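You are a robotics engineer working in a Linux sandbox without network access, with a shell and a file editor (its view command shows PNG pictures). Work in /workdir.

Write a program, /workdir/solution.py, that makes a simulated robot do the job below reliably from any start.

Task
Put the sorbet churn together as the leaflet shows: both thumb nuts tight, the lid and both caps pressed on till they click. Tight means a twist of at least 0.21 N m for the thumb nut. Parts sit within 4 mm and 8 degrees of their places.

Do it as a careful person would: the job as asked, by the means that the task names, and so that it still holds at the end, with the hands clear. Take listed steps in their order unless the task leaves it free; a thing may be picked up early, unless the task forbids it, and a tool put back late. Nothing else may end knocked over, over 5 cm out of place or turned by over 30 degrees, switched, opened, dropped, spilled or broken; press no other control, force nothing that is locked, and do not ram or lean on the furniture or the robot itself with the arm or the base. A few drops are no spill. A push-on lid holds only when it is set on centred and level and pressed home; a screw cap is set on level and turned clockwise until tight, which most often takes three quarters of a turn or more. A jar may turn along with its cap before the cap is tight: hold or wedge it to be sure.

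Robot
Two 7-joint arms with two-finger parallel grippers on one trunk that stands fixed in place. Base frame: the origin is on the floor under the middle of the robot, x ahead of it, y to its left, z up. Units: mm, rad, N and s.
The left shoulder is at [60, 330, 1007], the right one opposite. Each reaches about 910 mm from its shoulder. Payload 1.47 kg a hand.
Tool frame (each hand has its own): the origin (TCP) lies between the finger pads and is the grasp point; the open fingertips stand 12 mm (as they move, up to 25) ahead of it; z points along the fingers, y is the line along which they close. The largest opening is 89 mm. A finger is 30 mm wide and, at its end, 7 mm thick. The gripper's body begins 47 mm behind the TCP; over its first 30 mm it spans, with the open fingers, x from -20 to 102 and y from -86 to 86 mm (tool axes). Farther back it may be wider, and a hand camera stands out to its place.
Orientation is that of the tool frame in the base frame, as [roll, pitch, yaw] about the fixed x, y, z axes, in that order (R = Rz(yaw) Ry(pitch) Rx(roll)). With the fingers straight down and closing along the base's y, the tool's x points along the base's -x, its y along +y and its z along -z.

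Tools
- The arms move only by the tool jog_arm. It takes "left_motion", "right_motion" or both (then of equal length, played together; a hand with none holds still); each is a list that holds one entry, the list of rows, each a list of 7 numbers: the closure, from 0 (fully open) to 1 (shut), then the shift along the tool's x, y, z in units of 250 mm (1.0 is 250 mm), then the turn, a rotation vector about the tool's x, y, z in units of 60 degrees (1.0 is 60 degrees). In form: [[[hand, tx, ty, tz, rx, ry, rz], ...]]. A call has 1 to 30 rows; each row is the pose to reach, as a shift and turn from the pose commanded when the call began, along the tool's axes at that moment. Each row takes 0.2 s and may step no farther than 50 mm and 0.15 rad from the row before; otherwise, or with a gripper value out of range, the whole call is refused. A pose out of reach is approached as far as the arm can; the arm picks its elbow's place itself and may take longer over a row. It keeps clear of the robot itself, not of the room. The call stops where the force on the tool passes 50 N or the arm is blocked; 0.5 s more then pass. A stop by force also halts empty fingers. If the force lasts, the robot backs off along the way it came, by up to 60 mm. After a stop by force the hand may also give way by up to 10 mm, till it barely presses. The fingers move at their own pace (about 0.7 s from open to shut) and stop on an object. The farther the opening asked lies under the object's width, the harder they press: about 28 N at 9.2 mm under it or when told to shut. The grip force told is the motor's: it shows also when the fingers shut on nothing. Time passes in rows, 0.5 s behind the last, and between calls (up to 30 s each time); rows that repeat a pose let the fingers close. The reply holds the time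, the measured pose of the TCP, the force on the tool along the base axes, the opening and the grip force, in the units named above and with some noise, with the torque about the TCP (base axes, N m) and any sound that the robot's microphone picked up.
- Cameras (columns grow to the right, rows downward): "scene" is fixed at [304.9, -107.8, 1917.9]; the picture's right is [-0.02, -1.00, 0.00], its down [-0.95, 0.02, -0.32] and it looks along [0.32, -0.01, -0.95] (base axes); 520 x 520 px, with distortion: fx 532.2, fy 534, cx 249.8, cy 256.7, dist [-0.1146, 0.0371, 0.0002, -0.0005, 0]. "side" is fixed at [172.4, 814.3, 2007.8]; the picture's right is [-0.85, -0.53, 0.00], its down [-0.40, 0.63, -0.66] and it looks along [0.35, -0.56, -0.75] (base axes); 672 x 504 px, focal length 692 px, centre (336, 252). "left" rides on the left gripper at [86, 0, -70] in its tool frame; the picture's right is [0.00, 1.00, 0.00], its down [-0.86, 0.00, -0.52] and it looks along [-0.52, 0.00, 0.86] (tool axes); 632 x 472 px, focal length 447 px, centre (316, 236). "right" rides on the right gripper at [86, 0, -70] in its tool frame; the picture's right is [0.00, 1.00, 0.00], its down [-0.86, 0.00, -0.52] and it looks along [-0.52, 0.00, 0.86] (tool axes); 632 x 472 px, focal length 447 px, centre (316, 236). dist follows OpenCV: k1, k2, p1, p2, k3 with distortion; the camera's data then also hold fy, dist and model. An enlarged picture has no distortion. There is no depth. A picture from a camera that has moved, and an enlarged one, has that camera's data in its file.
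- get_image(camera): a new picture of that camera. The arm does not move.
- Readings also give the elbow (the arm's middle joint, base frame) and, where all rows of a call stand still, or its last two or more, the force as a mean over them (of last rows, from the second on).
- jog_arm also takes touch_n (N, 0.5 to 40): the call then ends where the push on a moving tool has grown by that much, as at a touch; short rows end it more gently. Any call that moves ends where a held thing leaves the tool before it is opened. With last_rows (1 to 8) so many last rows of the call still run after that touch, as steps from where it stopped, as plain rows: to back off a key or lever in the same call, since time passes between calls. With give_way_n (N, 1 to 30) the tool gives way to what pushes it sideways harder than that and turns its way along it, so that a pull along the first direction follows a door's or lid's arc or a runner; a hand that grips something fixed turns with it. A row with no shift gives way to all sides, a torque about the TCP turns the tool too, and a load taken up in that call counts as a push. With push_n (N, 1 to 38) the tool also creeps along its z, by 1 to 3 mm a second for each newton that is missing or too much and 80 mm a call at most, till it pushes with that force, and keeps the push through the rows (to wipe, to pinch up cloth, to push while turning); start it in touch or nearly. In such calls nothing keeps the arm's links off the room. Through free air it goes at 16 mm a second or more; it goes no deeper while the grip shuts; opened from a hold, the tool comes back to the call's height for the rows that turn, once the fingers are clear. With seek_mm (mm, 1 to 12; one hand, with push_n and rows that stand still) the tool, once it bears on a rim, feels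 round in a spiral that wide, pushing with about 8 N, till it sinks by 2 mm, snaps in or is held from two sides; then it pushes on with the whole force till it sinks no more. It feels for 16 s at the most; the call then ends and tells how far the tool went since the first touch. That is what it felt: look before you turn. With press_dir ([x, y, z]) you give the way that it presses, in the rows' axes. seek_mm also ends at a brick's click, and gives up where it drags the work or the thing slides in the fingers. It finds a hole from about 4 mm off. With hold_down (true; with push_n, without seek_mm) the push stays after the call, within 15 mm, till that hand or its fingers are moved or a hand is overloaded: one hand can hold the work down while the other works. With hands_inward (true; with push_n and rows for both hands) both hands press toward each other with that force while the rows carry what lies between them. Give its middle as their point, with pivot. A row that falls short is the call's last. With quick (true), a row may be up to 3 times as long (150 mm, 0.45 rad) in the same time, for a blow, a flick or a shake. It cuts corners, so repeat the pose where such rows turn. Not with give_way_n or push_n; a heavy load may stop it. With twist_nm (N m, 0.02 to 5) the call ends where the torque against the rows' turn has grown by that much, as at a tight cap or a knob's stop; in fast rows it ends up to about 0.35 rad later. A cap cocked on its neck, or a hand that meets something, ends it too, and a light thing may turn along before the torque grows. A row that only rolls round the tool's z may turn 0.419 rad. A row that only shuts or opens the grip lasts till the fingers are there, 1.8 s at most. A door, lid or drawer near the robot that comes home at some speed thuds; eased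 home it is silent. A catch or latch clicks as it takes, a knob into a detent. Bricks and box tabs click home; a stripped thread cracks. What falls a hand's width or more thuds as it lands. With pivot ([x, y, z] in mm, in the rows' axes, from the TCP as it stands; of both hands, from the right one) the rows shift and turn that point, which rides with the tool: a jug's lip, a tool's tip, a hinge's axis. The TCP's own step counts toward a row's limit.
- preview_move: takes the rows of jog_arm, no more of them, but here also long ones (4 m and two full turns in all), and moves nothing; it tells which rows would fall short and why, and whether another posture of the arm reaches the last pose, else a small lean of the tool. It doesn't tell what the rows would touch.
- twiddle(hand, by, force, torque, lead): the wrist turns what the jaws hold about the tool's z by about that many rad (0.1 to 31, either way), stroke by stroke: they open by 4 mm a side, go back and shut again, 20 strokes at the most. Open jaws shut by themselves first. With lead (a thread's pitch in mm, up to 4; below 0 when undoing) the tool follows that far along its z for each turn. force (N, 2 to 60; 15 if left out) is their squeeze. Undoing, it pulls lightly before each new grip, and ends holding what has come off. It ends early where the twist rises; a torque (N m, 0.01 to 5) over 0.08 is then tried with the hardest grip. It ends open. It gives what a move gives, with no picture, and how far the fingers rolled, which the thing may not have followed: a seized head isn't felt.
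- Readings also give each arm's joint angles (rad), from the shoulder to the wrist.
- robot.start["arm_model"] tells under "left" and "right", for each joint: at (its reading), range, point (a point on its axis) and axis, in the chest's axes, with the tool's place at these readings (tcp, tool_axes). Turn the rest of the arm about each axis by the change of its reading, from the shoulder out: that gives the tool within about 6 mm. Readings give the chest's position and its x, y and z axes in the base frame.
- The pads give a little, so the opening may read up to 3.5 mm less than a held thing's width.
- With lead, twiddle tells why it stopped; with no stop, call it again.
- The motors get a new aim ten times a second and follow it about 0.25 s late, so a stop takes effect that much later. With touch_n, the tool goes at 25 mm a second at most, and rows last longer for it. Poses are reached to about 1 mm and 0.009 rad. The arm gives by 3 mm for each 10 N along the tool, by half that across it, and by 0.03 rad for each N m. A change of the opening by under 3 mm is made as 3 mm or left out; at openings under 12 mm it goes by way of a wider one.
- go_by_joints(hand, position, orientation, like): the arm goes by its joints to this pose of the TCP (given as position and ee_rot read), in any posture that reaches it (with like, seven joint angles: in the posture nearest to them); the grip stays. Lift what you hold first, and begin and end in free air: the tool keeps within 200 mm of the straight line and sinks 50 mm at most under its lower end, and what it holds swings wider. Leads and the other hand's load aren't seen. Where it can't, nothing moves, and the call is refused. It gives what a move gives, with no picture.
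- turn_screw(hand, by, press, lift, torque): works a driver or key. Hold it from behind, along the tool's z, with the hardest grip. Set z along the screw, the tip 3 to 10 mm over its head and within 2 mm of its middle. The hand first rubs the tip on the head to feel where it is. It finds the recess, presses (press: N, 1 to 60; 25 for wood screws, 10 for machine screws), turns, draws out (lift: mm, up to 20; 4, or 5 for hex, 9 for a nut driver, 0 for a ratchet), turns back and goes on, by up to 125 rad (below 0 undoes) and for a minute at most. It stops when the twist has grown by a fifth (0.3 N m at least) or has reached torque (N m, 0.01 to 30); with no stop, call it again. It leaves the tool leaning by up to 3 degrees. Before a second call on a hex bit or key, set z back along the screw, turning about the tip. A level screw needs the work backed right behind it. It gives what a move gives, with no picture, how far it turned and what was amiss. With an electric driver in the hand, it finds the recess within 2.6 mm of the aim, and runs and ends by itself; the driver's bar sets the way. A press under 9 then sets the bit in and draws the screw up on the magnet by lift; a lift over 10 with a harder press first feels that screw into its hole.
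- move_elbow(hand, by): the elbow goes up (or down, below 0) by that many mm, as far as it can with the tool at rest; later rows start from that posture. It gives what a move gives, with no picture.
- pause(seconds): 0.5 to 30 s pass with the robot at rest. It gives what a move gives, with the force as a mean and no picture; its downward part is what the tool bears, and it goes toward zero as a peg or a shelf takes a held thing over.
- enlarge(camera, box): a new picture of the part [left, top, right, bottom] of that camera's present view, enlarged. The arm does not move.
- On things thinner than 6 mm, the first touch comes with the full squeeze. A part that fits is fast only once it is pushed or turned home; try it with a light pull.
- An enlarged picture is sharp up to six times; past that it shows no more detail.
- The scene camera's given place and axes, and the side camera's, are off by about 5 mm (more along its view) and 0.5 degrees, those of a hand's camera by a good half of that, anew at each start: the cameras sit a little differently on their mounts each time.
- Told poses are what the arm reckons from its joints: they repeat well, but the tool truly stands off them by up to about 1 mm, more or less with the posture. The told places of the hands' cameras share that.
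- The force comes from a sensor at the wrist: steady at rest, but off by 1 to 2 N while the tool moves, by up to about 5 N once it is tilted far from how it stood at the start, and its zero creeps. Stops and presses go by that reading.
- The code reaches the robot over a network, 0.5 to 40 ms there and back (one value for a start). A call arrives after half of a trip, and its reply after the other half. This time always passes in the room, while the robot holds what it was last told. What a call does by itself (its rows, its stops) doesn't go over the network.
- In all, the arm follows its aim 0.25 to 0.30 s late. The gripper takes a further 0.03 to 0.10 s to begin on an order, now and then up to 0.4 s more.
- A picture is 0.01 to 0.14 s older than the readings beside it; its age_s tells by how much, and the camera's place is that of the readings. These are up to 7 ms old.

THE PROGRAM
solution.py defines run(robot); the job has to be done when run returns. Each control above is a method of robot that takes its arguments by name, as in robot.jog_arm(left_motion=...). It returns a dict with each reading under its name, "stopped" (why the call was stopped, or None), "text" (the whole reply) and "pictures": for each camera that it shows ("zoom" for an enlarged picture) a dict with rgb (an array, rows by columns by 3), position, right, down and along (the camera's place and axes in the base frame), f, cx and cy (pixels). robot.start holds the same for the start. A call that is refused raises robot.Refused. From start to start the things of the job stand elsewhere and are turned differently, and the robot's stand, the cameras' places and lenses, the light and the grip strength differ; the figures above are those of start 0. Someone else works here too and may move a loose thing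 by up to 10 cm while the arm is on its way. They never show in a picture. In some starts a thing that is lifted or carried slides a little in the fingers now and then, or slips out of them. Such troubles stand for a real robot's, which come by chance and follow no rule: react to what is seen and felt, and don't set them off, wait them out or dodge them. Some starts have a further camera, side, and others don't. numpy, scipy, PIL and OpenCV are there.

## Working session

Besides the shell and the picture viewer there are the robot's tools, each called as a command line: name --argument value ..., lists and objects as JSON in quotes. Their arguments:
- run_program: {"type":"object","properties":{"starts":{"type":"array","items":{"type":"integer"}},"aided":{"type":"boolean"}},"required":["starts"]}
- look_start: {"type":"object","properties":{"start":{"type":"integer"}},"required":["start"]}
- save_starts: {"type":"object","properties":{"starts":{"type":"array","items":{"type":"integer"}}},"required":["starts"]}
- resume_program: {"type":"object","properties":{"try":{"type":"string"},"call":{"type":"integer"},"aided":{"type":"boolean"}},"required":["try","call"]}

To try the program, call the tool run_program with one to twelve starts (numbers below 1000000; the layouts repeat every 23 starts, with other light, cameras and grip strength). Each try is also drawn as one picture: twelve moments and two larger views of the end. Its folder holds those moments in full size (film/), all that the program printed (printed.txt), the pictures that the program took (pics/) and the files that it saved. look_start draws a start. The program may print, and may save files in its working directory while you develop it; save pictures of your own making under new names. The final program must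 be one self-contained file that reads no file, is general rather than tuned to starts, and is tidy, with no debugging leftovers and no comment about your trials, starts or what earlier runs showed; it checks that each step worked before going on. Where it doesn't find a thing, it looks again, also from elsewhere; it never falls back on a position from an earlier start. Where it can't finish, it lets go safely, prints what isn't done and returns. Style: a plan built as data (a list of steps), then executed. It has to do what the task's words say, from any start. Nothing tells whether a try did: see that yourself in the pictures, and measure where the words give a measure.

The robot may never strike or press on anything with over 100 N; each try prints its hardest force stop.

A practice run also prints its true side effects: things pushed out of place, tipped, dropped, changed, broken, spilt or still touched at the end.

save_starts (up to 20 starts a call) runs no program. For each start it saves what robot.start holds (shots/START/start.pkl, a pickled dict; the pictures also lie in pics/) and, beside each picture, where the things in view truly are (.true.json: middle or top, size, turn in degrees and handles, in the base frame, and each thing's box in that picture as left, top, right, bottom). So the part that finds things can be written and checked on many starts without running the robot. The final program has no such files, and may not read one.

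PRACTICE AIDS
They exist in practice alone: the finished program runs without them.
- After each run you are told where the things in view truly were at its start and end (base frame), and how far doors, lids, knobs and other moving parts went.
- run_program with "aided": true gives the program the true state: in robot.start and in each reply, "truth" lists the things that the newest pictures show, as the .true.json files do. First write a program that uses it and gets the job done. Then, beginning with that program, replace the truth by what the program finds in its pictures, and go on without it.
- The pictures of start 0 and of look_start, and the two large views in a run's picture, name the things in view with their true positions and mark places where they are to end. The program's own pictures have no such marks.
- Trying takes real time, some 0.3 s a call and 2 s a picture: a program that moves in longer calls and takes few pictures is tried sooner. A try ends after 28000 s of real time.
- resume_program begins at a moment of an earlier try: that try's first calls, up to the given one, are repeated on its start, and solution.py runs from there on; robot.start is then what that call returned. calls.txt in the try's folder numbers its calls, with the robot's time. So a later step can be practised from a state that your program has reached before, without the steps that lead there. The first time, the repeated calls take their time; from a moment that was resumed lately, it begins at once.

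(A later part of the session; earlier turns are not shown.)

run_program --starts '[0,3,2,8]' --aided true

```text
start 0: the program ran to its end; ended at 601 s after 240 calls; force stops 0; side effects: none; picture: runs/028_start0/film.png
truly, at the start (base frame, mm): churn tub middle [627.0, -128.0, 818.0], turned -148.0 degrees; steel canister middle [749.0, -482.0, 794.0], turned -94.0 degrees; freezer pack middle [645.0, -314.0, 790.0], turned -4.0 degrees; freezer pack middle [642.0, -364.0, 790.0], turned -4.0 degrees; freezer pack middle [639.0, -414.0, 790.0], turned -4.0 degrees; freezer pack middle [635.0, -464.0, 790.0], turned -4.0 degrees; churn paddle middle [758.0, -357.0, 821.0], turned -94.0 degrees; cross bar middle [770.0, 160.0, 750.0], turned -90.0 degrees; crank middle [598.0, 121.0, 772.0], turned -115.0 degrees; wooden grip middle [678.0, 125.0, 762.0], turned 126.0 degrees; canister lid middle [657.0, 259.0, 755.0], turned 63.0 degrees; thumb nut middle [710.0, 170.0, 751.0], turned -90.0 degrees; thumb nut middle [852.0, 209.0, 747.0], turned -135.0 degrees; red hub cap middle [710.0, 52.0, 751.0], turned -90.0 degrees; green grip cap middle [648.0, 65.0, 751.0], turned -90.0 degrees
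truly, at the end (base frame, mm): churn tub middle [627.0, -128.0, 818.0], turned -148.0 degrees; steel canister middle [749.0, -482.0, 794.0], turned -94.0 degrees; freezer pack middle [645.0, -314.0, 790.0], turned -4.0 degrees; freezer pack middle [642.0, -364.0, 790.0], turned -4.0 degrees; freezer pack middle [639.0, -414.0, 790.0], turned -4.0 degrees; freezer pack middle [635.0, -464.0, 790.0], turned -4.0 degrees; churn paddle middle [758.0, -357.0, 821.0], turned -94.0 degrees; cross bar middle [770.0, 160.0, 750.0], turned -90.0 degrees; crank middle [581.0, 2.0, 776.0], turned 124.0 degrees; wooden grip middle [678.0, 125.0, 762.0], turned 126.0 degrees; canister lid middle [657.0, 259.0, 755.0], turned 63.0 degrees; thumb nut middle [712.0, 156.0, 751.0], turned -70.0 degrees; thumb nut middle [852.0, 209.0, 747.0], turned -135.0 degrees; red hub cap middle [710.0, 52.0, 751.0], turned -90.0 degrees; green grip cap middle [672.0, 191.0, 751.0], turned -154.0 degrees
drop thumb nut: the jaws did not close on the thumb nut
The churn is put together.

start 3: the program ran to its end; ended at 681 s after 307 calls; force stops 0; side effects: none; picture: runs/028_start3/film.png
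truly, at the start (base frame, mm): churn tub middle [669.0, 61.0, 818.0], turned -178.0 degrees; steel canister middle [720.0, -347.0, 794.0], turned -84.0 degrees; freezer pack middle [590.0, -200.0, 790.0], turned 6.0 degrees; freezer pack middle [595.0, -249.0, 790.0], turned 6.0 degrees; freezer pack middle [600.0, -299.0, 790.0], turned 6.0 degrees; freezer pack middle [605.0, -349.0, 790.0], turned 6.0 degrees; churn paddle middle [708.0, -223.0, 821.0], turned -84.0 degrees; cross bar middle [770.0, 310.0, 750.0], turned -90.0 degrees; crank middle [593.0, 426.0, 772.0], turned 99.0 degrees; wooden grip middle [677.0, 266.0, 762.0], turned 28.0 degrees; canister lid middle [680.0, 410.0, 755.0], turned -90.0 degrees; thumb nut middle [852.0, 292.0, 747.0], turned 82.0 degrees; thumb nut middle [611.0, 279.0, 751.0], turned 70.0 degrees; red hub cap middle [710.0, 202.0, 751.0], turned -90.0 degrees; green grip cap middle [648.0, 215.0, 751.0], turned -90.0 degrees; baking tray middle [688.0, 320.0, 746.0], turned -90.0 degrees
truly, at the end (base frame, mm): churn tub middle [669.0, 61.0, 818.0], turned -178.0 degrees; steel canister middle [720.0, -347.0, 794.0], turned -84.0 degrees; freezer pack middle [590.0, -200.0, 790.0], turned 6.0 degrees; freezer pack middle [595.0, -249.0, 790.0], turned 6.0 degrees; freezer pack middle [600.0, -299.0, 790.0], turned 6.0 degrees; freezer pack middle [605.0, -349.0, 790.0], turned 6.0 degrees; churn paddle middle [708.0, -223.0, 821.0], turned -84.0 degrees; cross bar middle [770.0, 310.0, 750.0], turned -90.0 degrees; crank middle [593.0, 426.0, 772.0], turned 99.0 degrees; wooden grip middle [677.0, 266.0, 762.0], turned 28.0 degrees; canister lid middle [680.0, 410.0, 755.0], turned -90.0 degrees; thumb nut middle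 [852.0, 292.0, 747.0], turned 82.0 degrees; thumb nut middle [654.0, 326.0, 757.0], turned 165.0 degrees; red hub cap middle [710.0, 202.0, 751.0], turned -90.0 degrees; green grip cap middle [553.0, -88.0, 747.0], turned 23.0 degrees
drop crank: cannot lay
The churn is put together.

start 2: the program ran to its end; ended at 1119 s after 485 calls; force stops 0; side effects: none; picture: runs/028_start2/film.png
truly, at the start (base frame, mm): churn tub middle [648.0, -65.0, 818.0], turned -179.0 degrees; steel canister middle [730.0, -415.0, 794.0], turned -89.0 degrees; freezer pack middle [613.0, -257.0, 790.0], turned 1.0 degrees; freezer pack middle [613.0, -307.0, 790.0], turned 1.0 degrees; freezer pack middle [614.0, -357.0, 790.0], turned 1.0 degrees; freezer pack middle [615.0, -406.0, 790.0], turned 1.0 degrees; churn paddle middle [728.0, -290.0, 821.0], turned -89.0 degrees; cross bar middle [770.0, 210.0, 750.0], turned -90.0 degrees; crank middle [600.0, 250.0, 772.0], turned -94.0 degrees; wooden grip middle [671.0, 238.0, 762.0], turned 102.0 degrees; canister lid middle [680.0, 310.0, 755.0], turned -90.0 degrees; thumb nut middle [585.0, 343.0, 751.0], turned -147.0 degrees; thumb nut middle [854.0, 263.0, 747.0], turned -23.0 degrees; red hub cap middle [710.0, 102.0, 751.0], turned -90.0 degrees; green grip cap middle [648.0, 115.0, 751.0], turned -90.0 degrees; baking tray middle [688.0, 220.0, 746.0], turned -90.0 degrees
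truly, at the end (base frame, mm): churn tub middle [644.0, -65.0, 818.0], turned 112.0 degrees; steel canister middle [645.0, -66.0, 804.0], turned -19.0 degrees; freezer pack middle [613.0, -257.0, 790.0], turned 1.0 degrees; freezer pack middle [613.0, -307.0, 790.0], turned 1.0 degrees; freezer pack middle [614.0, -357.0, 790.0], turned 1.0 degrees; freezer pack middle [733.0, -406.0, 751.0], turned -15.0 degrees; churn paddle middle [728.0, -290.0, 821.0], turned -89.0 degrees; cross bar middle [770.0, 210.0, 750.0], turned -90.0 degrees; crank middle [600.0, 250.0, 772.0], turned -94.0 degrees; wooden grip middle [656.0, 216.0, 762.0], turned -98.0 degrees; canister lid middle [680.0, 310.0, 755.0], turned -90.0 degrees; thumb nut middle [585.0, 343.0, 751.0], turned -147.0 degrees; thumb nut middle [854.0, 263.0, 747.0], turned -23.0 degrees; red hub cap middle [659.0, 168.0, 751.0], turned -94.0 degrees; green grip cap middle [648.0, 115.0, 751.0], turned -90.0 degrees
right freezer pack: the freezer pack can't be gripped where it stands
right freezer pack: the freezer pack can't be gripped where it stands
The churn is put together.

start 8: the program ran to its end; ended at 1017 s after 448 calls; force stops 0; side effects: none; picture: runs/028_start8/film.png
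truly, at the start (base frame, mm): churn tub middle [702.0, -26.0, 818.0], turned -171.0 degrees; steel canister middle [725.0, -400.0, 794.0], turned -100.0 degrees; freezer pack middle [638.0, -223.0, 790.0], turned -10.0 degrees; freezer pack middle [630.0, -272.0, 790.0], turned -10.0 degrees; freezer pack middle [622.0, -322.0, 790.0], turned -10.0 degrees; freezer pack middle [614.0, -371.0, 790.0], turned -10.0 degrees; churn paddle middle [746.0, -277.0, 821.0], turned -100.0 degrees; cross bar middle [770.0, 260.0, 750.0], turned -90.0 degrees; crank middle [596.0, 246.0, 772.0], turned -90.0 degrees; wooden grip middle [848.0, 211.0, 758.0], turned 104.0 degrees; canister lid middle [672.0, 298.0, 755.0], turned -177.0 degrees; thumb nut middle [842.0, 265.0, 747.0], turned -73.0 degrees; thumb nut middle [636.0, 389.0, 751.0], turned 52.0 degrees; red hub cap middle [710.0, 152.0, 751.0], turned -90.0 degrees; green grip cap middle [648.0, 165.0, 751.0], turned -90.0 degrees
truly, at the end (base frame, mm): churn tub middle [660.0, -27.0, 818.0], turned -92.0 degrees; steel canister middle [660.0, -28.0, 804.0], turned -56.0 degrees; freezer pack middle [605.0, 90.0, 786.0], turned -135.0 degrees; freezer pack middle [630.0, -272.0, 790.0], turned -10.0 degrees; freezer pack middle [622.0, -322.0, 790.0], turned -10.0 degrees; freezer pack middle [614.0, -371.0, 790.0], turned -10.0 degrees; churn paddle middle [746.0, -277.0, 821.0], turned -100.0 degrees; cross bar middle [770.0, 260.0, 750.0], turned -90.0 degrees; crank middle [596.0, 246.0, 772.0], turned -90.0 degrees; wooden grip middle [706.0, 165.0, 762.0], turned 53.0 degrees; canister lid middle [672.0, 298.0, 755.0], turned -177.0 degrees; thumb nut middle [842.0, 265.0, 747.0], turned -73.0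 degrees; thumb nut middle [636.0, 389.0, 751.0], turned 52.0 degrees; red hub cap middle [653.0, 225.0, 757.0], turned 0.0 degrees; green grip cap middle [648.0, 165.0, 751.0], turned -90.0 degrees
right freezer pack: the freezer pack can't be gripped where it stands
The churn is put together.
```

```bash
cd /workdir; grep -E "LAID|RIGHTED|EXAMINE|TROUBLE|set down" runs/028_start*/log.txt | cut -c1-260 | head -80; wc -l dev/*.py
```

```text
runs/028_start0/log.txt:  177 #60    TROUBLE the jaws did not close on the thumb nut
runs/028_start0/log.txt:  225 #88 RIGHTED [(array([712., 156., 751.]), 0), (array([852., 209., 747.]), 0)]
runs/028_start0/log.txt:  285 #114    set down [670.8 194.1 835.4] h60 t-40 [ 0.2  1.  -0.3  1.   0.8  1.7  0.8]
runs/028_start0/log.txt:  294 #120 LAID [(array([672., 191., 751.]), 180)]
runs/028_start0/log.txt:  353 #143 RIGHTED [(array([672., 191., 751.]), 180)]
runs/028_start0/log.txt:  397 #166    set down [588.4  85.9 838.3] h76 t-16 [ 1.6  1.2 -1.1  1.5  0.2  0.7 -0.6]
runs/028_start0/log.txt:  406 #172 LAID [(array([632.,  76., 755.]), 90)]
runs/028_start0/log.txt:  509 #208       EXAMINE 3s crank7 0.86 True [0.83, 0.75, 0.74] [635.6  54.3 743.1] True err[-0.1  0.9 -0.2] yaw90.1 T90/4
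runs/028_start0/log.txt:  575 #233    set down [563.4  21.7 897.3] h-135 t-51 [ 0.7  0.5  0.2  1.7 -1.1  1.3 -1. ]
runs/028_start0/log.txt:  601 #240 RIGHTED [(array([581.,   2., 776.]), 16)]
runs/028_start2/log.txt:  237 #98    set down [705.1 195.  835.8] h90 t-28 [ 0.3  0.8 -0.3  1.3  0.8  1.2  1.2]
runs/028_start2/log.txt:  246 #104 LAID [(array([710., 173., 757.]), 84)]
runs/028_start2/log.txt:  325 #136       EXAMINE 1s red hub cap4 0.91 True [np.float64(0.82), 0.14, 0.84] [709.8 172.5 744. ] False err[-0.2 -0.6  0. ] yaw104.2 T84/0
runs/028_start2/log.txt:  355 #152       EXAMINE 1s red hub cap4 0.97 True [np.float64(0.81), 0.95, 0.22] [709.8 172.5 744. ] False err[-0.2 -0.7  0. ] yaw103.8 T84/0
runs/028_start2/log.txt:  384 #168       EXAMINE 1s red hub cap4 0.96 True [np.float64(0.75), 0.92, 0.32] [709.5 172.5 744. ] False err[-0.5 -0.6  0. ] yaw104.6 T84/0
runs/028_start2/log.txt:  413 #184       EXAMINE 2s red hub cap4 0.94 True [np.float64(0.69), 0.36, 0.94] [709.8 172.5 744. ] False err[-0.2 -0.6  0. ] yaw104.3 T84/0
runs/028_start2/log.txt:  444 #200       EXAMINE 2s red hub cap4 0.93 True [1.0, 0.94, 0.68] [711.7 172.2 742.3] True err[ 0.  -1.3 -1.8] yaw103.8 T84/8
runs/028_start2/log.txt:  528 #231    set down [664.  179.3 827.5] h60 t-31 [0.1 0.9 0.  1.2 0.5 1.4 0.9]
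runs/028_start2/log.txt:  539 #239 RIGHTED [(array([659., 168., 751.]), 0)]
runs/028_start2/log.txt:  613 #273    set down [705.3 230.6 833.4] h90 t-37 [-0.2  0.8  0.2  1.4  0.6  1.1  1.2]
runs/028_start2/log.txt:  623 #279 LAID [(array([706., 206., 754.]), 90)]
runs/028_start2/log.txt:  704 #311       EXAMINE 1s wooden grip2 0.98 True [0.98, 0.92, 0.5] [704.9 206.  744. ] False err[-1.1 -0.   0.8] yaw89.5 T90/0
runs/028_start2/log.txt:  758 #335    set down [661.4 226.5 846.6] h60 t-32 [ 0.   0.8 -0.1  1.2  0.5  1.4  0.9]
runs/028_start2/log.txt:  771 #343 RIGHTED [(array([656., 216., 762.]), 0)]
runs/028_start2/log.txt:  914 #415    set down [ 722.2 -440.5  871.3] h-105 t-20 [-0.5  0.8  0.3  1.2  0.1  1.1  1.5]
runs/028_start2/log.txt:  924 #421 LAID [(array([ 613., -257.,  790.]), 0), (array([ 613., -307.,  790.]), 0), (array([ 614., -357.,  790.]), 0), (array([ 733., -406.,  751.]), 90)]
runs/028_start2/log.txt: 1016 #455       EXAMINE 1s freezer pack0 1.00 True [1.0, 1.0, 0.86] [ 732.6 -406.2  744. ] False err[-0.4 -0.2  0. ] yaw89.5 T90/0
runs/028_start2/log.txt: 1016 #455    TROUBLE the freezer pack can't be gripped where it stands
runs/028_start2/log.txt: 1082 #480    TROUBLE the freezer pack can't be gripped where it stands
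runs/028_start3/log.txt:  207 #75    set down [663.6 346.6 836.4] h75 t-28 [ 0.2  0.9 -0.7  1.3  0.9  1.5  0.7]
runs/028_start3/log.txt:  217 #81 LAID [(array([852., 292., 747.]), 0), (array([654., 326., 757.]), 90)]
runs/028_start3/log.txt:  289 #113       EXAMINE 1s thumb nut3 0.83 False [0.72, 0.5, 0.46] [653.9 327.3 744. ] False err[-0.1  1.3  0.6] yaw90.2 T90/0
runs/028_start3/log.txt:  303 #123 RIGHTED [(array([852., 292., 747.]), 0), (array([654., 326., 757.]), 90)]
runs/028_start3/log.txt:  375 #161    set down [538.  -38.4 831.2] h-120 t-40 [ 1.1  0.8 -0.3  1.4 -0.5  1.3 -1. ]
runs/028_start3/log.txt:  384 #167 LAID [(array([555., -20., 750.]), 88)]
runs/028_start3/log.txt:  482 #213       EXAMINE 1s green grip cap5 0.98 True [0.82, np.float64(0.36), 0.55] [555.  -18.3 740. ] False err[0.1 1.9 0.5] yaw-92.6 T88/0
runs/028_start3/log.txt:  548 #242    set down [547.2 -97.9 824.2] h-120 t-21 [ 0.5  1.   0.6  1.1 -0.9  1.4 -0.9]
runs/028_start3/log.txt:  561 #251 RIGHTED [(array([553., -88., 747.]), 0)]
runs/028_start3/log.txt:  576 #262    TROUBLE cannot lay
runs/028_start3/log.txt:  681 #307 RIGHTED [(array([593., 426., 772.]), 0)]
runs/028_start8/log.txt:  229 #91    set down [662.9 244.6 836.5] h75 t-28 [ 0.1  0.7 -0.1  1.4  0.6  1.2  1. ]
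runs/028_start8/log.txt:  238 #97 LAID [(array([653., 225., 757.]), 84)]
runs/028_start8/log.txt:  310 #122 RIGHTED [(array([653., 225., 757.]), 84)]
runs/028_start8/log.txt:  367 #148    set down [706.  230.3 836.1] h90 t-28 [ 0.3  0.8 -0.5  1.3  0.9  1.2  1.1]
runs/028_start8/log.txt:  376 #154 LAID [(array([706., 209., 754.]), 90)]
runs/028_start8/log.txt:  461 #190       EXAMINE 2s red hub cap4 0.75 True [0.83, 0.89, 0.59] [654.2 224.3 742.3] True err[-0.6 -0.8 -1.9] yaw-104.2 T84/8
runs/028_start8/log.txt:  495 #208       EXAMINE 1s wooden grip2 0.73 False [np.float64(0.54), 0.0, 0.35] [619.6   4.5 839. ] True err[ -87.1 -206.7   95.5] yaw42.5 T90/13
runs/028_start8/log.txt:  520 #223       EXAMINE 1s wooden grip2 0.81 True [0.63, 0.71, 0.57] [706.4 210.2 744. ] False err[0.4 1.2 0.8] yaw89.5 T90/0
runs/028_start8/log.txt:  590 #250    set down [709.2 178.  846.4] h75 t-32 [ 0.1  0.9 -0.1  1.1  0.6  1.3  1.2]
runs/028_start8/log.txt:  603 #258 RIGHTED [(array([706., 165., 762.]), 0)]
runs/028_start8/log.txt:  710 #317    set down [ 722.1 -415.7  872.3] h-105 t-20 [-0.2  0.8 -0.1  1.2  0.4  1.2  1.4]
runs/028_start8/log.txt:  719 #323 LAID [(array([ 731., -383.,  751.]), 90), (array([ 630., -272.,  790.]), 0), (array([ 622., -322.,  790.]), 0), (array([ 614., -371.,  790.]), 0)]
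runs/028_start8/log.txt:  817 #365       EXAMINE 1s freezer pack0 1.00 True [1.0, 1.0, 0.86] [ 731.  -382.5  744. ] False err[-0.   0.5  0. ] yaw-89.7 T90/0
runs/028_start8/log.txt:  838 #379       EXAMINE 2s red hub cap4 0.79 True [0.93, 0.9, 0.53] [654.2 224.6 742.4] True err[-0.8 -0.5 -1.8] yaw-104.3 T84/9
runs/028_start8/log.txt:  838 #379    TROUBLE the freezer pack can't be gripped where it stands
runs/028_start8/log.txt: 1002 #439    set down [589.1 105.4 950.3] h137 t-72 [ 1.2  1.1 -0.3  0.8 -0.9  1.6 -1.2]
runs/028_start8/log.txt: 1016 #448 RIGHTED [(array([605.,  90., 786.]), 0), (array([ 630., -272.,  790.]), 0), (array([ 622., -322.,  790.]), 0), (array([ 614., -371.,  790.]), 0)]
    76 dev/base0.py
    31 dev/base1.py
    23 dev/d1.py
    16 dev/d2.py
    51 dev/d3.py
    14 dev/d4.py
    46 dev/d5.py
    52 dev/dims.py
   220 dev/e1.py
    14 dev/e10.py
    26 dev/e11.py
   156 dev/e2.py
    25 dev/e3.py
    55 dev/e4.py
    18 dev/e5.py
    20 dev/e6.py
    29 dev/e7.py
    31 dev/e8.py
    25 dev/e9.py
     4 dev/ed.py
    22 dev/f1.py
    23 dev/f2.py
    16 dev/f3.py
    23 dev/f4.py
    25 dev/f5.py
    37 dev/g1.py
    37 dev/g2.py
    12 dev/g3.py
   102 dev/hooks.py
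    58 dev/hooks_t.py
    18 dev/load.py
    10 dev/o1.py
    25 dev/o2.py
    16 dev/o3.py
    31 dev/o4.py
    35 dev/o5.py
    13 dev/o7.py
   263 dev/p1_geometry.py
   265 dev/p2_parts.py
   269 dev/p3_view.py
   249 dev/p4_hand.py
   268 dev/p5_bench.py
   214 dev/p6_plan.py
   696 dev/p7_job.py
    16 dev/rp.py
    10 dev/t.py
    17 dev/t2.py
    28 dev/x1.py
  3730 total
```

```bash
cd /workdir/dev; cat p1_geometry.py p2_parts.py
```

```text
"""Puts the sorbet churn together as its leaflet shows.

The parts are found by fitting their outlines to the pictures. Each one is
looked at again before it is gripped, in the grip, and once it is in place.
Units: mm, N and degrees; a pose is a 4 x 4 matrix in the base frame.
"""
import copy
import itertools
import math
from dataclasses import dataclass, field, replace
from functools import cached_property, lru_cache, partial

import cv2
import numpy as np
from scipy.spatial.transform import Rotation

UP = np.array([0.0, 0.0, 1.0])


# ---------------------------------------------------------------- geometry

def vec(*values):
    return np.array(values, float)


def unit(v):
    return v / np.maximum(np.linalg.norm(v, axis=-1, keepdims=True), 1e-9)


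def wrap(angle, period=360.0):
    return (angle + period / 2) % period - period / 2


def toward(angle):
    return vec(math.cos(math.radians(angle)), math.sin(math.radians(angle)), 0)


def bearing(v):
    return math.degrees(math.atan2(v[1], v[0]))


def spin(rotvec):
    return cv2.Rodrigues(np.radians(np.asarray(rotvec, float)))[0]


def turn_of(rotation):
    return Rotation.from_matrix(rotation).as_rotvec(degrees=True)


def frame(position=(0, 0, 0), rotation=None):
    pose = np.eye(4)
    pose[:3, 3] = position
    if rotation is not None:
        pose[:3, :3] = rotation
    return pose


def upright(x, y, z, yaw=0.0):
    return frame((x, y, z), spin((0, 0, yaw)))


def shifted(pose, shift):
    return frame(pose[:3, 3] + shift, pose[:3, :3])


def nudged(pose, six):
    """The pose shifted and turned about its own origin, along the base's axes."""
    return frame(pose[:3, 3] + six[:3], spin(six[3:]) @ pose[:3, :3])


def gap_to(goal, pose):
    """The shift and turn that nudge the pose to the goal."""
    return np.concatenate([goal[:3, 3] - pose[:3, 3], turn_of(goal[:3, :3] @ pose[:3, :3].T)])


def inverse(pose):
    return frame(-pose[:3, :3].T @ pose[:3, 3], pose[:3, :3].T)


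def apply(pose, points):
    return np.asarray(points, float) @ pose[:3, :3].T + pose[:3, 3]


def yaw_of(pose):
    return bearing(pose[:3, 0])


def lean_of(pose):
    return math.degrees(math.acos(np.clip(pose[2, 2], -1, 1)))


def apart(a, b):
    """The level distance between two poses."""
    return math.hypot(a[0, 3] - b[0, 3], a[1, 3] - b[1, 3])


@dataclass
class Solid:
    """A box, or a cylinder along its z, by its half sizes round a pose."""
    pose: np.ndarray
    half: np.ndarray
    round: bool = False
    bore: float = 0.0

    def placed(self, pose):
        return Solid(pose @ self.pose, self.half, self.round, self.bore)

    def distance(self, points):
        local = np.abs((points - self.pose[:3, 3]) @ self.pose[:3, :3])
        if self.round:
            radius = np.hypot(local[..., 0], local[..., 1])
            wall = np.maximum(radius - self.half[0], self.bore - radius if self.bore else -np.inf)
            out = np.stack([wall, local[..., 2] - self.half[2]], -1)
        else:
            out = local - self.half
        return np.linalg.norm(np.maximum(out, 0), axis=-1) + np.minimum(out.max(-1), 0)

    def skin(self, spacing):
        """Points all over its outside."""
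        axes = [np.linspace(-half, half, math.ceil(2 * half / spacing) + 1) for half in self.half]
        points = np.stack(np.meshgrid(*axes), -1).reshape(-1, 3)
        points = points[(np.abs(points) > self.half - 1e-6).any(1)]
        if self.round:
            points[:, :2] = unit(points[:, :2]) * np.abs(points[:, :2]).max(1, keepdims=True)
        return apply(self.pose, points)

    def hides(self, points, eye, grow=-0.25):
        """Which of the points lie behind this solid, seen from the eye."""
        start = (eye - self.pose[:3, 3]) @ self.pose[:3, :3]
        ray = (points - eye) @ self.pose[:3, :3]
        ray[np.abs(ray) < 1e-9] = 1e-9
        half = self.half + grow
        low, high = (-half - start) / ray, (half - start) / ray
        enter, leave = np.minimum(low, high), np.maximum(low, high)
        if self.round:
            a = (ray[:, :2] ** 2).sum(1)
            b = ray[:, :2] @ start[:2]
            root = np.sqrt(np.maximum(b * b - a * (start[:2] @ start[:2] - half[0] ** 2), 0))
            enter[:, :2], leave[:, :2] = ((-b - root) / a)[:, None], ((-b + root) / a)[:, None]
        enter, leave = np.maximum(enter.max(1), 0), np.minimum(leave.min(1), 1)
        hidden = enter < leave
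        if self.bore:
            ends = [np.linalg.norm(start[:2] + t[:, None] * ray[:, :2], axis=1) for t in (enter, leave)]
            hidden &= np.maximum(*ends) > self.bore - grow
        return hidden


def block(x, y, z, yaw=0.0):
    """A box by its spans, turned about the origin."""
    spans = np.sort(np.array([x, y, z], float), axis=1)
    return Solid(upright(0, 0, 0, yaw) @ frame(spans.mean(1)), (spans[:, 1] - spans[:, 0]) / 2)


def drum(radius, low, high, x=0.0):
    return Solid(frame((x, 0, (low + high) / 2)), vec(radius, radius, (high - low) / 2), True)


class Shape:
    """A thing's edges as points with tangents, and the solids that make it up.

    A rounded edge is kept as its centre line and radius, so that its outline
    can be worked out for any view.
    """

    def __init__(self, spacing):
        self.spacing = spacing
        self.edges = np.zeros((0, 11))
        self.solids = []
        self.slack = 0.35        # how far an edge may truly lie from where it is drawn here

    def _add(self, points, tangents, radius=0.0, outward=(0, 0, 0), least=-1.0):
        rows = np.zeros((len(points), 11))
        rows[:, :3], rows[:, 3:6], rows[:, 6:9], rows[:, 10] = points, tangents, outward, least
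        for signed in {radius, -radius}:
            rows[:, 9] = signed
            self.edges = np.vstack([self.edges, rows])

    def line(self, a, b, radius=0.0, outward=None, count=None):
        a, b = vec(*a), vec(*b)
        count = count or max(3, round(np.linalg.norm(b - a) / self.spacing))
        points = a + np.outer((np.arange(count) + 0.5) / count, b - a)
        if outward is None:
            self._add(points, unit(b - a), radius)
        else:
            self._add(points, unit(b - a), radius, unit(vec(*outward)), 0.69)

    def circle(self, radius, z, x=0.0, arc=(0, 360), fillet=0.0):
        sweep = math.radians(arc[1] - arc[0])
        count = max(round(sweep * 3.9), round(radius * sweep / self.spacing))
        angle = math.radians(arc[0]) + sweep * (np.arange(count) + 0.5) / count
        radial = np.column_stack([np.cos(angle), np.sin(angle), 0 * angle])
        centres = vec(x, 0, z - fillet) + (radius - fillet) * radial
        self._add(centres, np.cross(UP, radial), fillet, unit(radial + UP), 0.69 if fillet else -1.0)

    def rectangle(self, x, y, z, yaw=0.0, inset=0.8):
        corners = apply(upright(0, 0, z, yaw), [(x[0], y[0], 0), (x[1], y[0], 0),
                                                (x[1], y[1], 0), (x[0], y[1], 0)])
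        for a, b in zip(corners, np.roll(corners, 1, axis=0)):
            self.line(a + inset * unit(b - a), b - inset * unit(b - a))

    def cylinder(self, radius, low, high, x=0.0, top=True, foot=False):
        self.solids.append(drum(radius, low, high, x))
        self.line((x, 0, low + 1), (x, 0, high - 1.5), radius)
        if top:
            self.circle(radius, high, x)
        if foot:
            self.circle(radius, low, x)

    def outline(self, pose, eye):
        """Edge points and tangents in the base frame, and which of them can show."""
        rotation = pose[:3, :3].T
        centres, tangents = apply(pose, self.edges[:, :3]), self.edges[:, 3:6] @ rotation
        radius = self.edges[:, 9:10]
        across = np.cross(tangents, centres - eye)
        side = unit(across)
        lean = np.clip(radius / (np.linalg.norm(across, axis=1, keepdims=True) + 1e-6), -1, 1)
        side = side * np.sqrt(1 - lean ** 2) + lean * np.cross(tangents, side)
        facing = (side * np.sign(radius) * (self.edges[:, 6:9] @ rotation)).sum(1)
        return centres + radius * side, tangents, facing >= self.edges[:, 10]

    @cached_property
    def skin(self):
        return np.vstack([solid.skin(2.5 * self.spacing) for solid in self.solids])

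    @cached_property
    def bounds(self):
        return self.skin.min(0), self.skin.max(0)

    def distance(self, pose, points, enough):
        """How far the nearest of the points is from the shape at that pose, up to `enough`."""
        local = apply(inverse(pose), points)
        local = local[((local > self.bounds[0] - enough) & (local < self.bounds[1] + enough)).all(1)]
        return min([enough] + [solid.distance(local).min() for solid in self.solids if len(local)])

    def placed(self, pose):
        return [solid.placed(pose) for solid in self.solids]

    def moved(self, pose):
        shape = Shape(self.spacing)
        shape.solids, shape.edges = self.placed(pose), self.edges.copy()
        for i in (0, 3, 6):
            shape.edges[:, i:i + 3] = self.edges[:, i:i + 3] @ pose[:3, :3].T
        shape.edges[:, :3] += pose[:3, 3]
        return shape

    def joined(self, others):
        shape = Shape(self.spacing)
        shape.solids = [solid for each in (self, *others) for solid in each.solids]
        shape.edges, shape.slack = np.vstack([each.edges for each in (self, *others)]), 0.8
        return shape


def cheapest(options, further_cost):
    """The best of the (cost, option) pairs once the slow `further_cost` is added, with its whole cost."""
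    best, least = None, math.inf
    for cost, option in sorted(options, key=lambda pair: pair[0]):
        if cost >= least:
            break
        cost += further_cost(option)
        if cost < least:
            best, least = option, cost
    return best, least


# ------------------------------------------------------------------- parts
# Every part's origin is the middle of its foot; the crank's is under its hub.

POST = 88.0          # from the tub's axis to a post's
SLOT = 55.3          # from the tub's axis to the middle of a slot
CRANK_THROW = 52.0
TRAY_FLOOR = 4.0
TABLE = 740.0
LEAFLET_LEAN = frame((0, 0, 2), spin((0, -60, 0)))


def tub_shape():
    shape = Shape(3.0)
    shape.cylinder(75, 0, 84)
    shape.solids[0].bore = 41.1
    shape.circle(41.1, 84)
    for yaw in (45, 135, 225, 315):
        shape.rectangle((SLOT - 7.9, SLOT + 7.9), (-23, 23), 84, yaw)
    for x in (POST, -POST):
        shape.cylinder(10.9, 5, 131.5, x)
        shape.cylinder(4, 131.5, 156, x, top=False)
        shape.circle(3.1, 156, x)
    return shape


def canister_shape():
    shape = Shape(2.5)
    shape.cylinder(40, 0, 100, foot=True)
    shape.circle(37, 100)
    return shape


def pack_shape():
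    shape = Shape(2.5)
    fillet = 3.6
    a, b, top = 22 - fillet, 7 - fillet, 92 - fillet
    shape.solids.append(block((-21, 21), (-6, 6), (1, 91)))
    for i in (1, -1):
        for z, up in ((top, 1), (fillet, -1)):
            shape.line((-a, i * b, z), (a, i * b, z), fillet, (0, i, up))
            shape.line((i * a, -b, z), (i * a, b, z), fillet, (i, 0, up), count=6)
        for j in (1, -1):
            shape.line((i * a, j * b, fillet), (i * a, j * b, top), fillet, (i, j, 0))
    return shape


def paddle_shape():
    shape = Shape(2.0)
    shape.circle(35.5, 3)
    shape.circle(29.2, 3)
    shape.solids += [Solid(frame((0, 0, 1.5)), vec(35.5, 35.5, 1.5), True, 29.2),
                     block((-35, 35), (-2, 2), (71, 78)), block((-35, 35), (-2, 2), (36, 43)),
                     block((-4.5, 4.5), (-4.5, 4.5), (128.5, 143))]
    shape.cylinder(6.25, 0, 128.5)
    shape.rectangle((-34.8, 34.8), (-2, 2), 78)
    shape.rectangle((-4.5, 4.5), (-4.5, 4.5), 143)
    for i in (1, -1):
        shape.solids.append(block((i * 28, i * 34.8), (-2, 2), (0, 78)))
        for j in (1, -1):
            shape.line((i * 34.8, j * 2, 3), (i * 34.8, j * 2, 78))
            shape.line((i * 4.5, j * 4.5, 129), (i * 4.5, j * 4.5, 143))
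    shape.cylinder(3, 143, 153, top=False)
    shape.circle(2.1, 153)
    return shape


def lid_shape():
    shape = Shape(2.0)
    shape.cylinder(43, 6.5, 9.5)
    shape.cylinder(14, 9.5, 22)
    shape.circle(7, 22)
    shape.solids.append(drum(36.5, 0, 6.5))
    return shape


def bar_shape():
    shape = Shape(3.0)
    shape.solids += [block((-POST, POST), (-15, 15), (0, 12)), drum(15, 0, 12, POST), drum(15, 0, 12, -POST)]
    for side in (1, -1):
        for z in (0, 12):
            shape.line((-POST, 15 * side, z), (POST, 15 * side, z))
            shape.circle(15, z, POST * side, (-90 * side, 180 - 90 * side))
        shape.circle(4.7, 12, POST * side)
    shape.circle(7, 12)
    return shape


def nut_shape():
    shape = Shape(1.5)
    shape.cylinder(13.6, 3, 15, foot=True)
    shape.circle(4.35, 15)
    shape.solids.append(drum(7.5, 0, 3))
    shape.circle(7.5, 0)
    return shape


def crank_shape():
    shape = Shape(1.5)
    shape.cylinder(13, 0, 15)
    shape.circle(13, 0, arc=(90, 270))
    shape.rectangle((-4.9, 4.9), (-4.9, 4.9), 15)
    shape.solids += [block((0, 26), (-11.5, 11.5), (0, 9.5)), block((26, CRANK_THROW), (-10, 10), (0, 9.5)),
                     drum(10, 0, 9.5, CRANK_THROW)]
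    for z in (0, 9.5):
        shape.circle(10, z, CRANK_THROW, (-90, 90))
        for side in (1, -1):
            shape.line((9, 12.45 * side, z), (CRANK_THROW, 10 * side, z))
    shape.cylinder(4.9, 9.5, 56, CRANK_THROW, top=False)
    shape.circle(3.9, 56, CRANK_THROW)
    return shape


def grip_shape():
    shape = Shape(1.5)
    shape.cylinder(10.8, 0, 36, foot=True)
    shape.circle(5.35, 36)
    return shape


def cap_shape(radius):
    shape = Shape(1.2)
    shape.solids += [drum(radius, 0, 11.5), drum(radius - 3, 11.5, 14.7)]
    shape.line((0, 0, 1), (0, 0, 11), radius)
    shape.circle(radius, 15, fillet=3.8)
    shape.circle(radius, 0)
    return shape


def peg_shape(radius):
    """The chamfered end of a stud, pin or shaft; its origin is the middle of its top."""
    shape = Shape(0.7)
    shape.cylinder(radius, -8, -0.9)
    shape.circle(radius - 0.9, 0)
    return shape


def tray_shape():
    shape = Shape(7.0)
    shape.rectangle((-149, 149), (-119, 119), 11, inset=14)
    for side in (1, -1):
        shape.solids += [block((side * 143, side * 150), (-120, 120), (0, 11)),
                         block((-150, 150), (side * 113, side * 120), (0, 11))]
    return shape


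def rack_shape():
    shape = Shape(3.0)
    shape.solids.append(block((-33, 33), (-28, 28), (0, 22)))
    return shape


def leaflet_shape():
    shape = Shape(12.0)
    shape.rectangle((0, 297), (-210, 210), 0)
    shape.solids.append(block((0, 297), (-210, 210), (-4, 0)))
    return shape.moved(LEAFLET_LEAN)


@dataclass
class Grip:
    """Where the jaws take a part: round the upright line through `at`, closing along one
    of `lines` (yaws in the part; any if None), the fingertips at one of the heights `tips`."""
    width: float
    tips: tuple
    at: tuple = (0, 0)
    lines: tuple = None
    rolls: tuple = (0,)
    cost: float = 0.0
    spare: float = 0.0       # more room that the jaws need on each side


@dataclass(eq=False)
class Kind:
    name: str
    shape: Shape
    colour: str          # a key of View.shows, to be seen at the spots
    spots: list
    period: float        # the turn after which it looks the same; 0 if it is round
    grips: list = ()
    count: int = 1
    step: float = 3.0    # of the grid on which it is sought
    facing: float = 180  # how far it may be turned from the base's x
    standing: "Kind" = None      # if this is a part that has fallen over: the part as it stands,
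    upended: np.ndarray = None   # and its pose over a spot where, let go, it comes to stand

    @property
    def part(self):
        return self.standing or self

    @property
    def top(self):
        return self.shape.bounds[1][2]

    @property
    def play(self):
        """How far it may shift and turn once it is fitted."""
        tilt = min(1.5, math.degrees(1.2 / self.top))
        return 1.0, 1.0, 0.3, tilt, tilt, 4.0

    def alike(self, pose):
        """All poses in which it looks and fits as in this one."""
        return [pose @ upright(0, 0, 0, yaw) for yaw in np.arange(0, 360, self.period or 15)]


def ring_of(radius, z, count=6):
    return [toward(360 * i / count) * radius + z * UP for i in range(count)]


def toppled(kind, foot, spots, grips, slant=20, yaw=0, period=360):
    """The part, turned by the yaw, lying with the middle of its foot at `foot` and its top toward -x.
    From the `slant` on, it rights itself."""
    shape = kind.shape.moved(frame(foot, spin((0, -90, 0)) @ spin((0, 0, yaw))))
    turn = frame(rotation=spin((0, 90 - slant, 0))) @ frame(-vec(*foot))
    return Kind(kind.name, shape, kind.colour, spots, period, grips, step=kind.step, standing=kind,
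                upended=shifted(turn, (4 - apply(turn, shape.skin)[:, 2].min()) * UP))


def across(width, tips, places=(0,), y=0):
    """Grips on a part that lies along x."""
    return [Grip(width, tips, (x, y), (90,), cost=2 * number) for number, x in enumerate(places)]


def patch(xs, ys, z):
    return [(x, y, z) for x in xs for y in ys]


TUB = Kind("tub", tub_shape(), "yellow", ring_of(69, 84, 8), 180, step=5.0,
           grips=[Grip(38, (60,), tuple(56 * toward(yaw)[:2]), (yaw,), spare=4)
                  for yaw in range(0, 360, 15) if abs(wrap(yaw, 180)) > 50]
           + [Grip(21.8, (112,), (x, 0), (60, 90, 120), cost=25) for x in (POST, -POST)])
CANISTER = Kind("canister", canister_shape(), "grey", ring_of(25, 100), 0, [Grip(80, (80,))], step=4.0)
PACK = Kind("freezer pack", pack_shape(), "blue", [(x, 0, 92) for x in (-15, 0, 15)], 180,
            [Grip(44, (76, 80), lines=(0,))], count=4)
PADDLE = Kind("paddle", paddle_shape(), "pale", ring_of(32.3, 3) + [(0, 0, 153)], 180, [Grip(12.5, (106,))])
LID = Kind("lid", lid_shape(), "teal", ring_of(32, 9.5), 0, [Grip(28, (11,))], step=4.0)
BAR = Kind("cross bar", bar_shape(), "red", [(x, 0, 12) for x in (-70, -45, -20, 20, 45, 70)], 180,
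           [Grip(30, (1.5,), (x, 0), (90,), (0, 3.5, -3.5, 7, -7), abs(x) / 6) for x in (0, 30, -30, 55, -55)])
NUT = Kind("thumb nut", nut_shape(), "black", ring_of(9.5, 15), 0, [Grip(27.5, (2.5, 5, 8.5))], count=2)
CRANK = Kind("crank", crank_shape(), "black", ring_of(9.5, 15) + [(x, 0, 9.5) for x in (22, 30, 38)], 360,
             [Grip(26, (1.5, 5, 8.5), lines=(90,)), Grip(75, (1.5,), (24.5, 0), (0,), cost=40),
              Grip(10, (22,), (CRANK_THROW, 0), cost=60)])
HUB_CAP = Kind("red hub cap", cap_shape(13), "red", ring_of(7, 15), 0, [Grip(26, (1.5, 4))])
HANDLE = Kind("wooden grip", grip_shape(), "brown", ring_of(8.2, 36), 0, [Grip(22, (16,))])
GRIP_CAP = Kind("green grip cap", cap_shape(10.5), "green", ring_of(5.5, 15), 0, [Grip(21, (1.5, 4))])
TRAY = Kind("tray", tray_shape(), "any", [(0, 0, TRAY_FLOOR)], 180, count=2, step=7.0)
LEAFLET = Kind("leaflet", leaflet_shape(), "pale",
               apply(LEAFLET_LEAN, [(x, y, 0) for x in (15, 90, 170) for y in (-190, -70, 70, 190)]), 360,
               step=10.0, facing=40)
RACK = Kind("rack", rack_shape(), "pale", [], 180)
PARTS = (TUB, LID, BAR, PACK, CANISTER, PADDLE, CRANK, NUT, HUB_CAP, HANDLE, GRIP_CAP)

FALLEN = (
    toppled(PACK, (46, 0, 7), patch((-35, 0, 35), (-12, 12), 14), across(44, (1.5, 4, 8), (-12, -28, -40, 40)),
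            slant=0, yaw=90, period=180),
    toppled(PACK, (46, 0, 22), patch((-35, 0, 35), (0,), 44), across(14, (16, 24), (-20, -34, 34)),
            slant=0, period=180),
    toppled(HANDLE, (18, 0, 10.8), patch((-12, 0, 12), (0,), 21.6), across(22, (1.5, 4), (-4, -14, 14)),
            slant=10, period=180),
    toppled(NUT, (7.5, 0, 13.6), patch((-5, 2), (-5, 5), 26), across(27, (7, 4))),
    toppled(HUB_CAP, (7.5, 0, 13), patch((-2, 5), (-5, 5), 25), across(26, (7, 4))),
    toppled(GRIP_CAP, (7.5, 0, 10.5), patch((-2, 5), (-4, 4), 20), across(21, (4.5, 2))),
    *(toppled(CRANK, (5, -26 * side, 11.5), patch((0,), (-26, -10, 10, 26), 22),
              across(10, (1.5, 4), (-28, -38), 26 * side), slant=15, yaw=90 * side) for side in (1, -1)),
)
```

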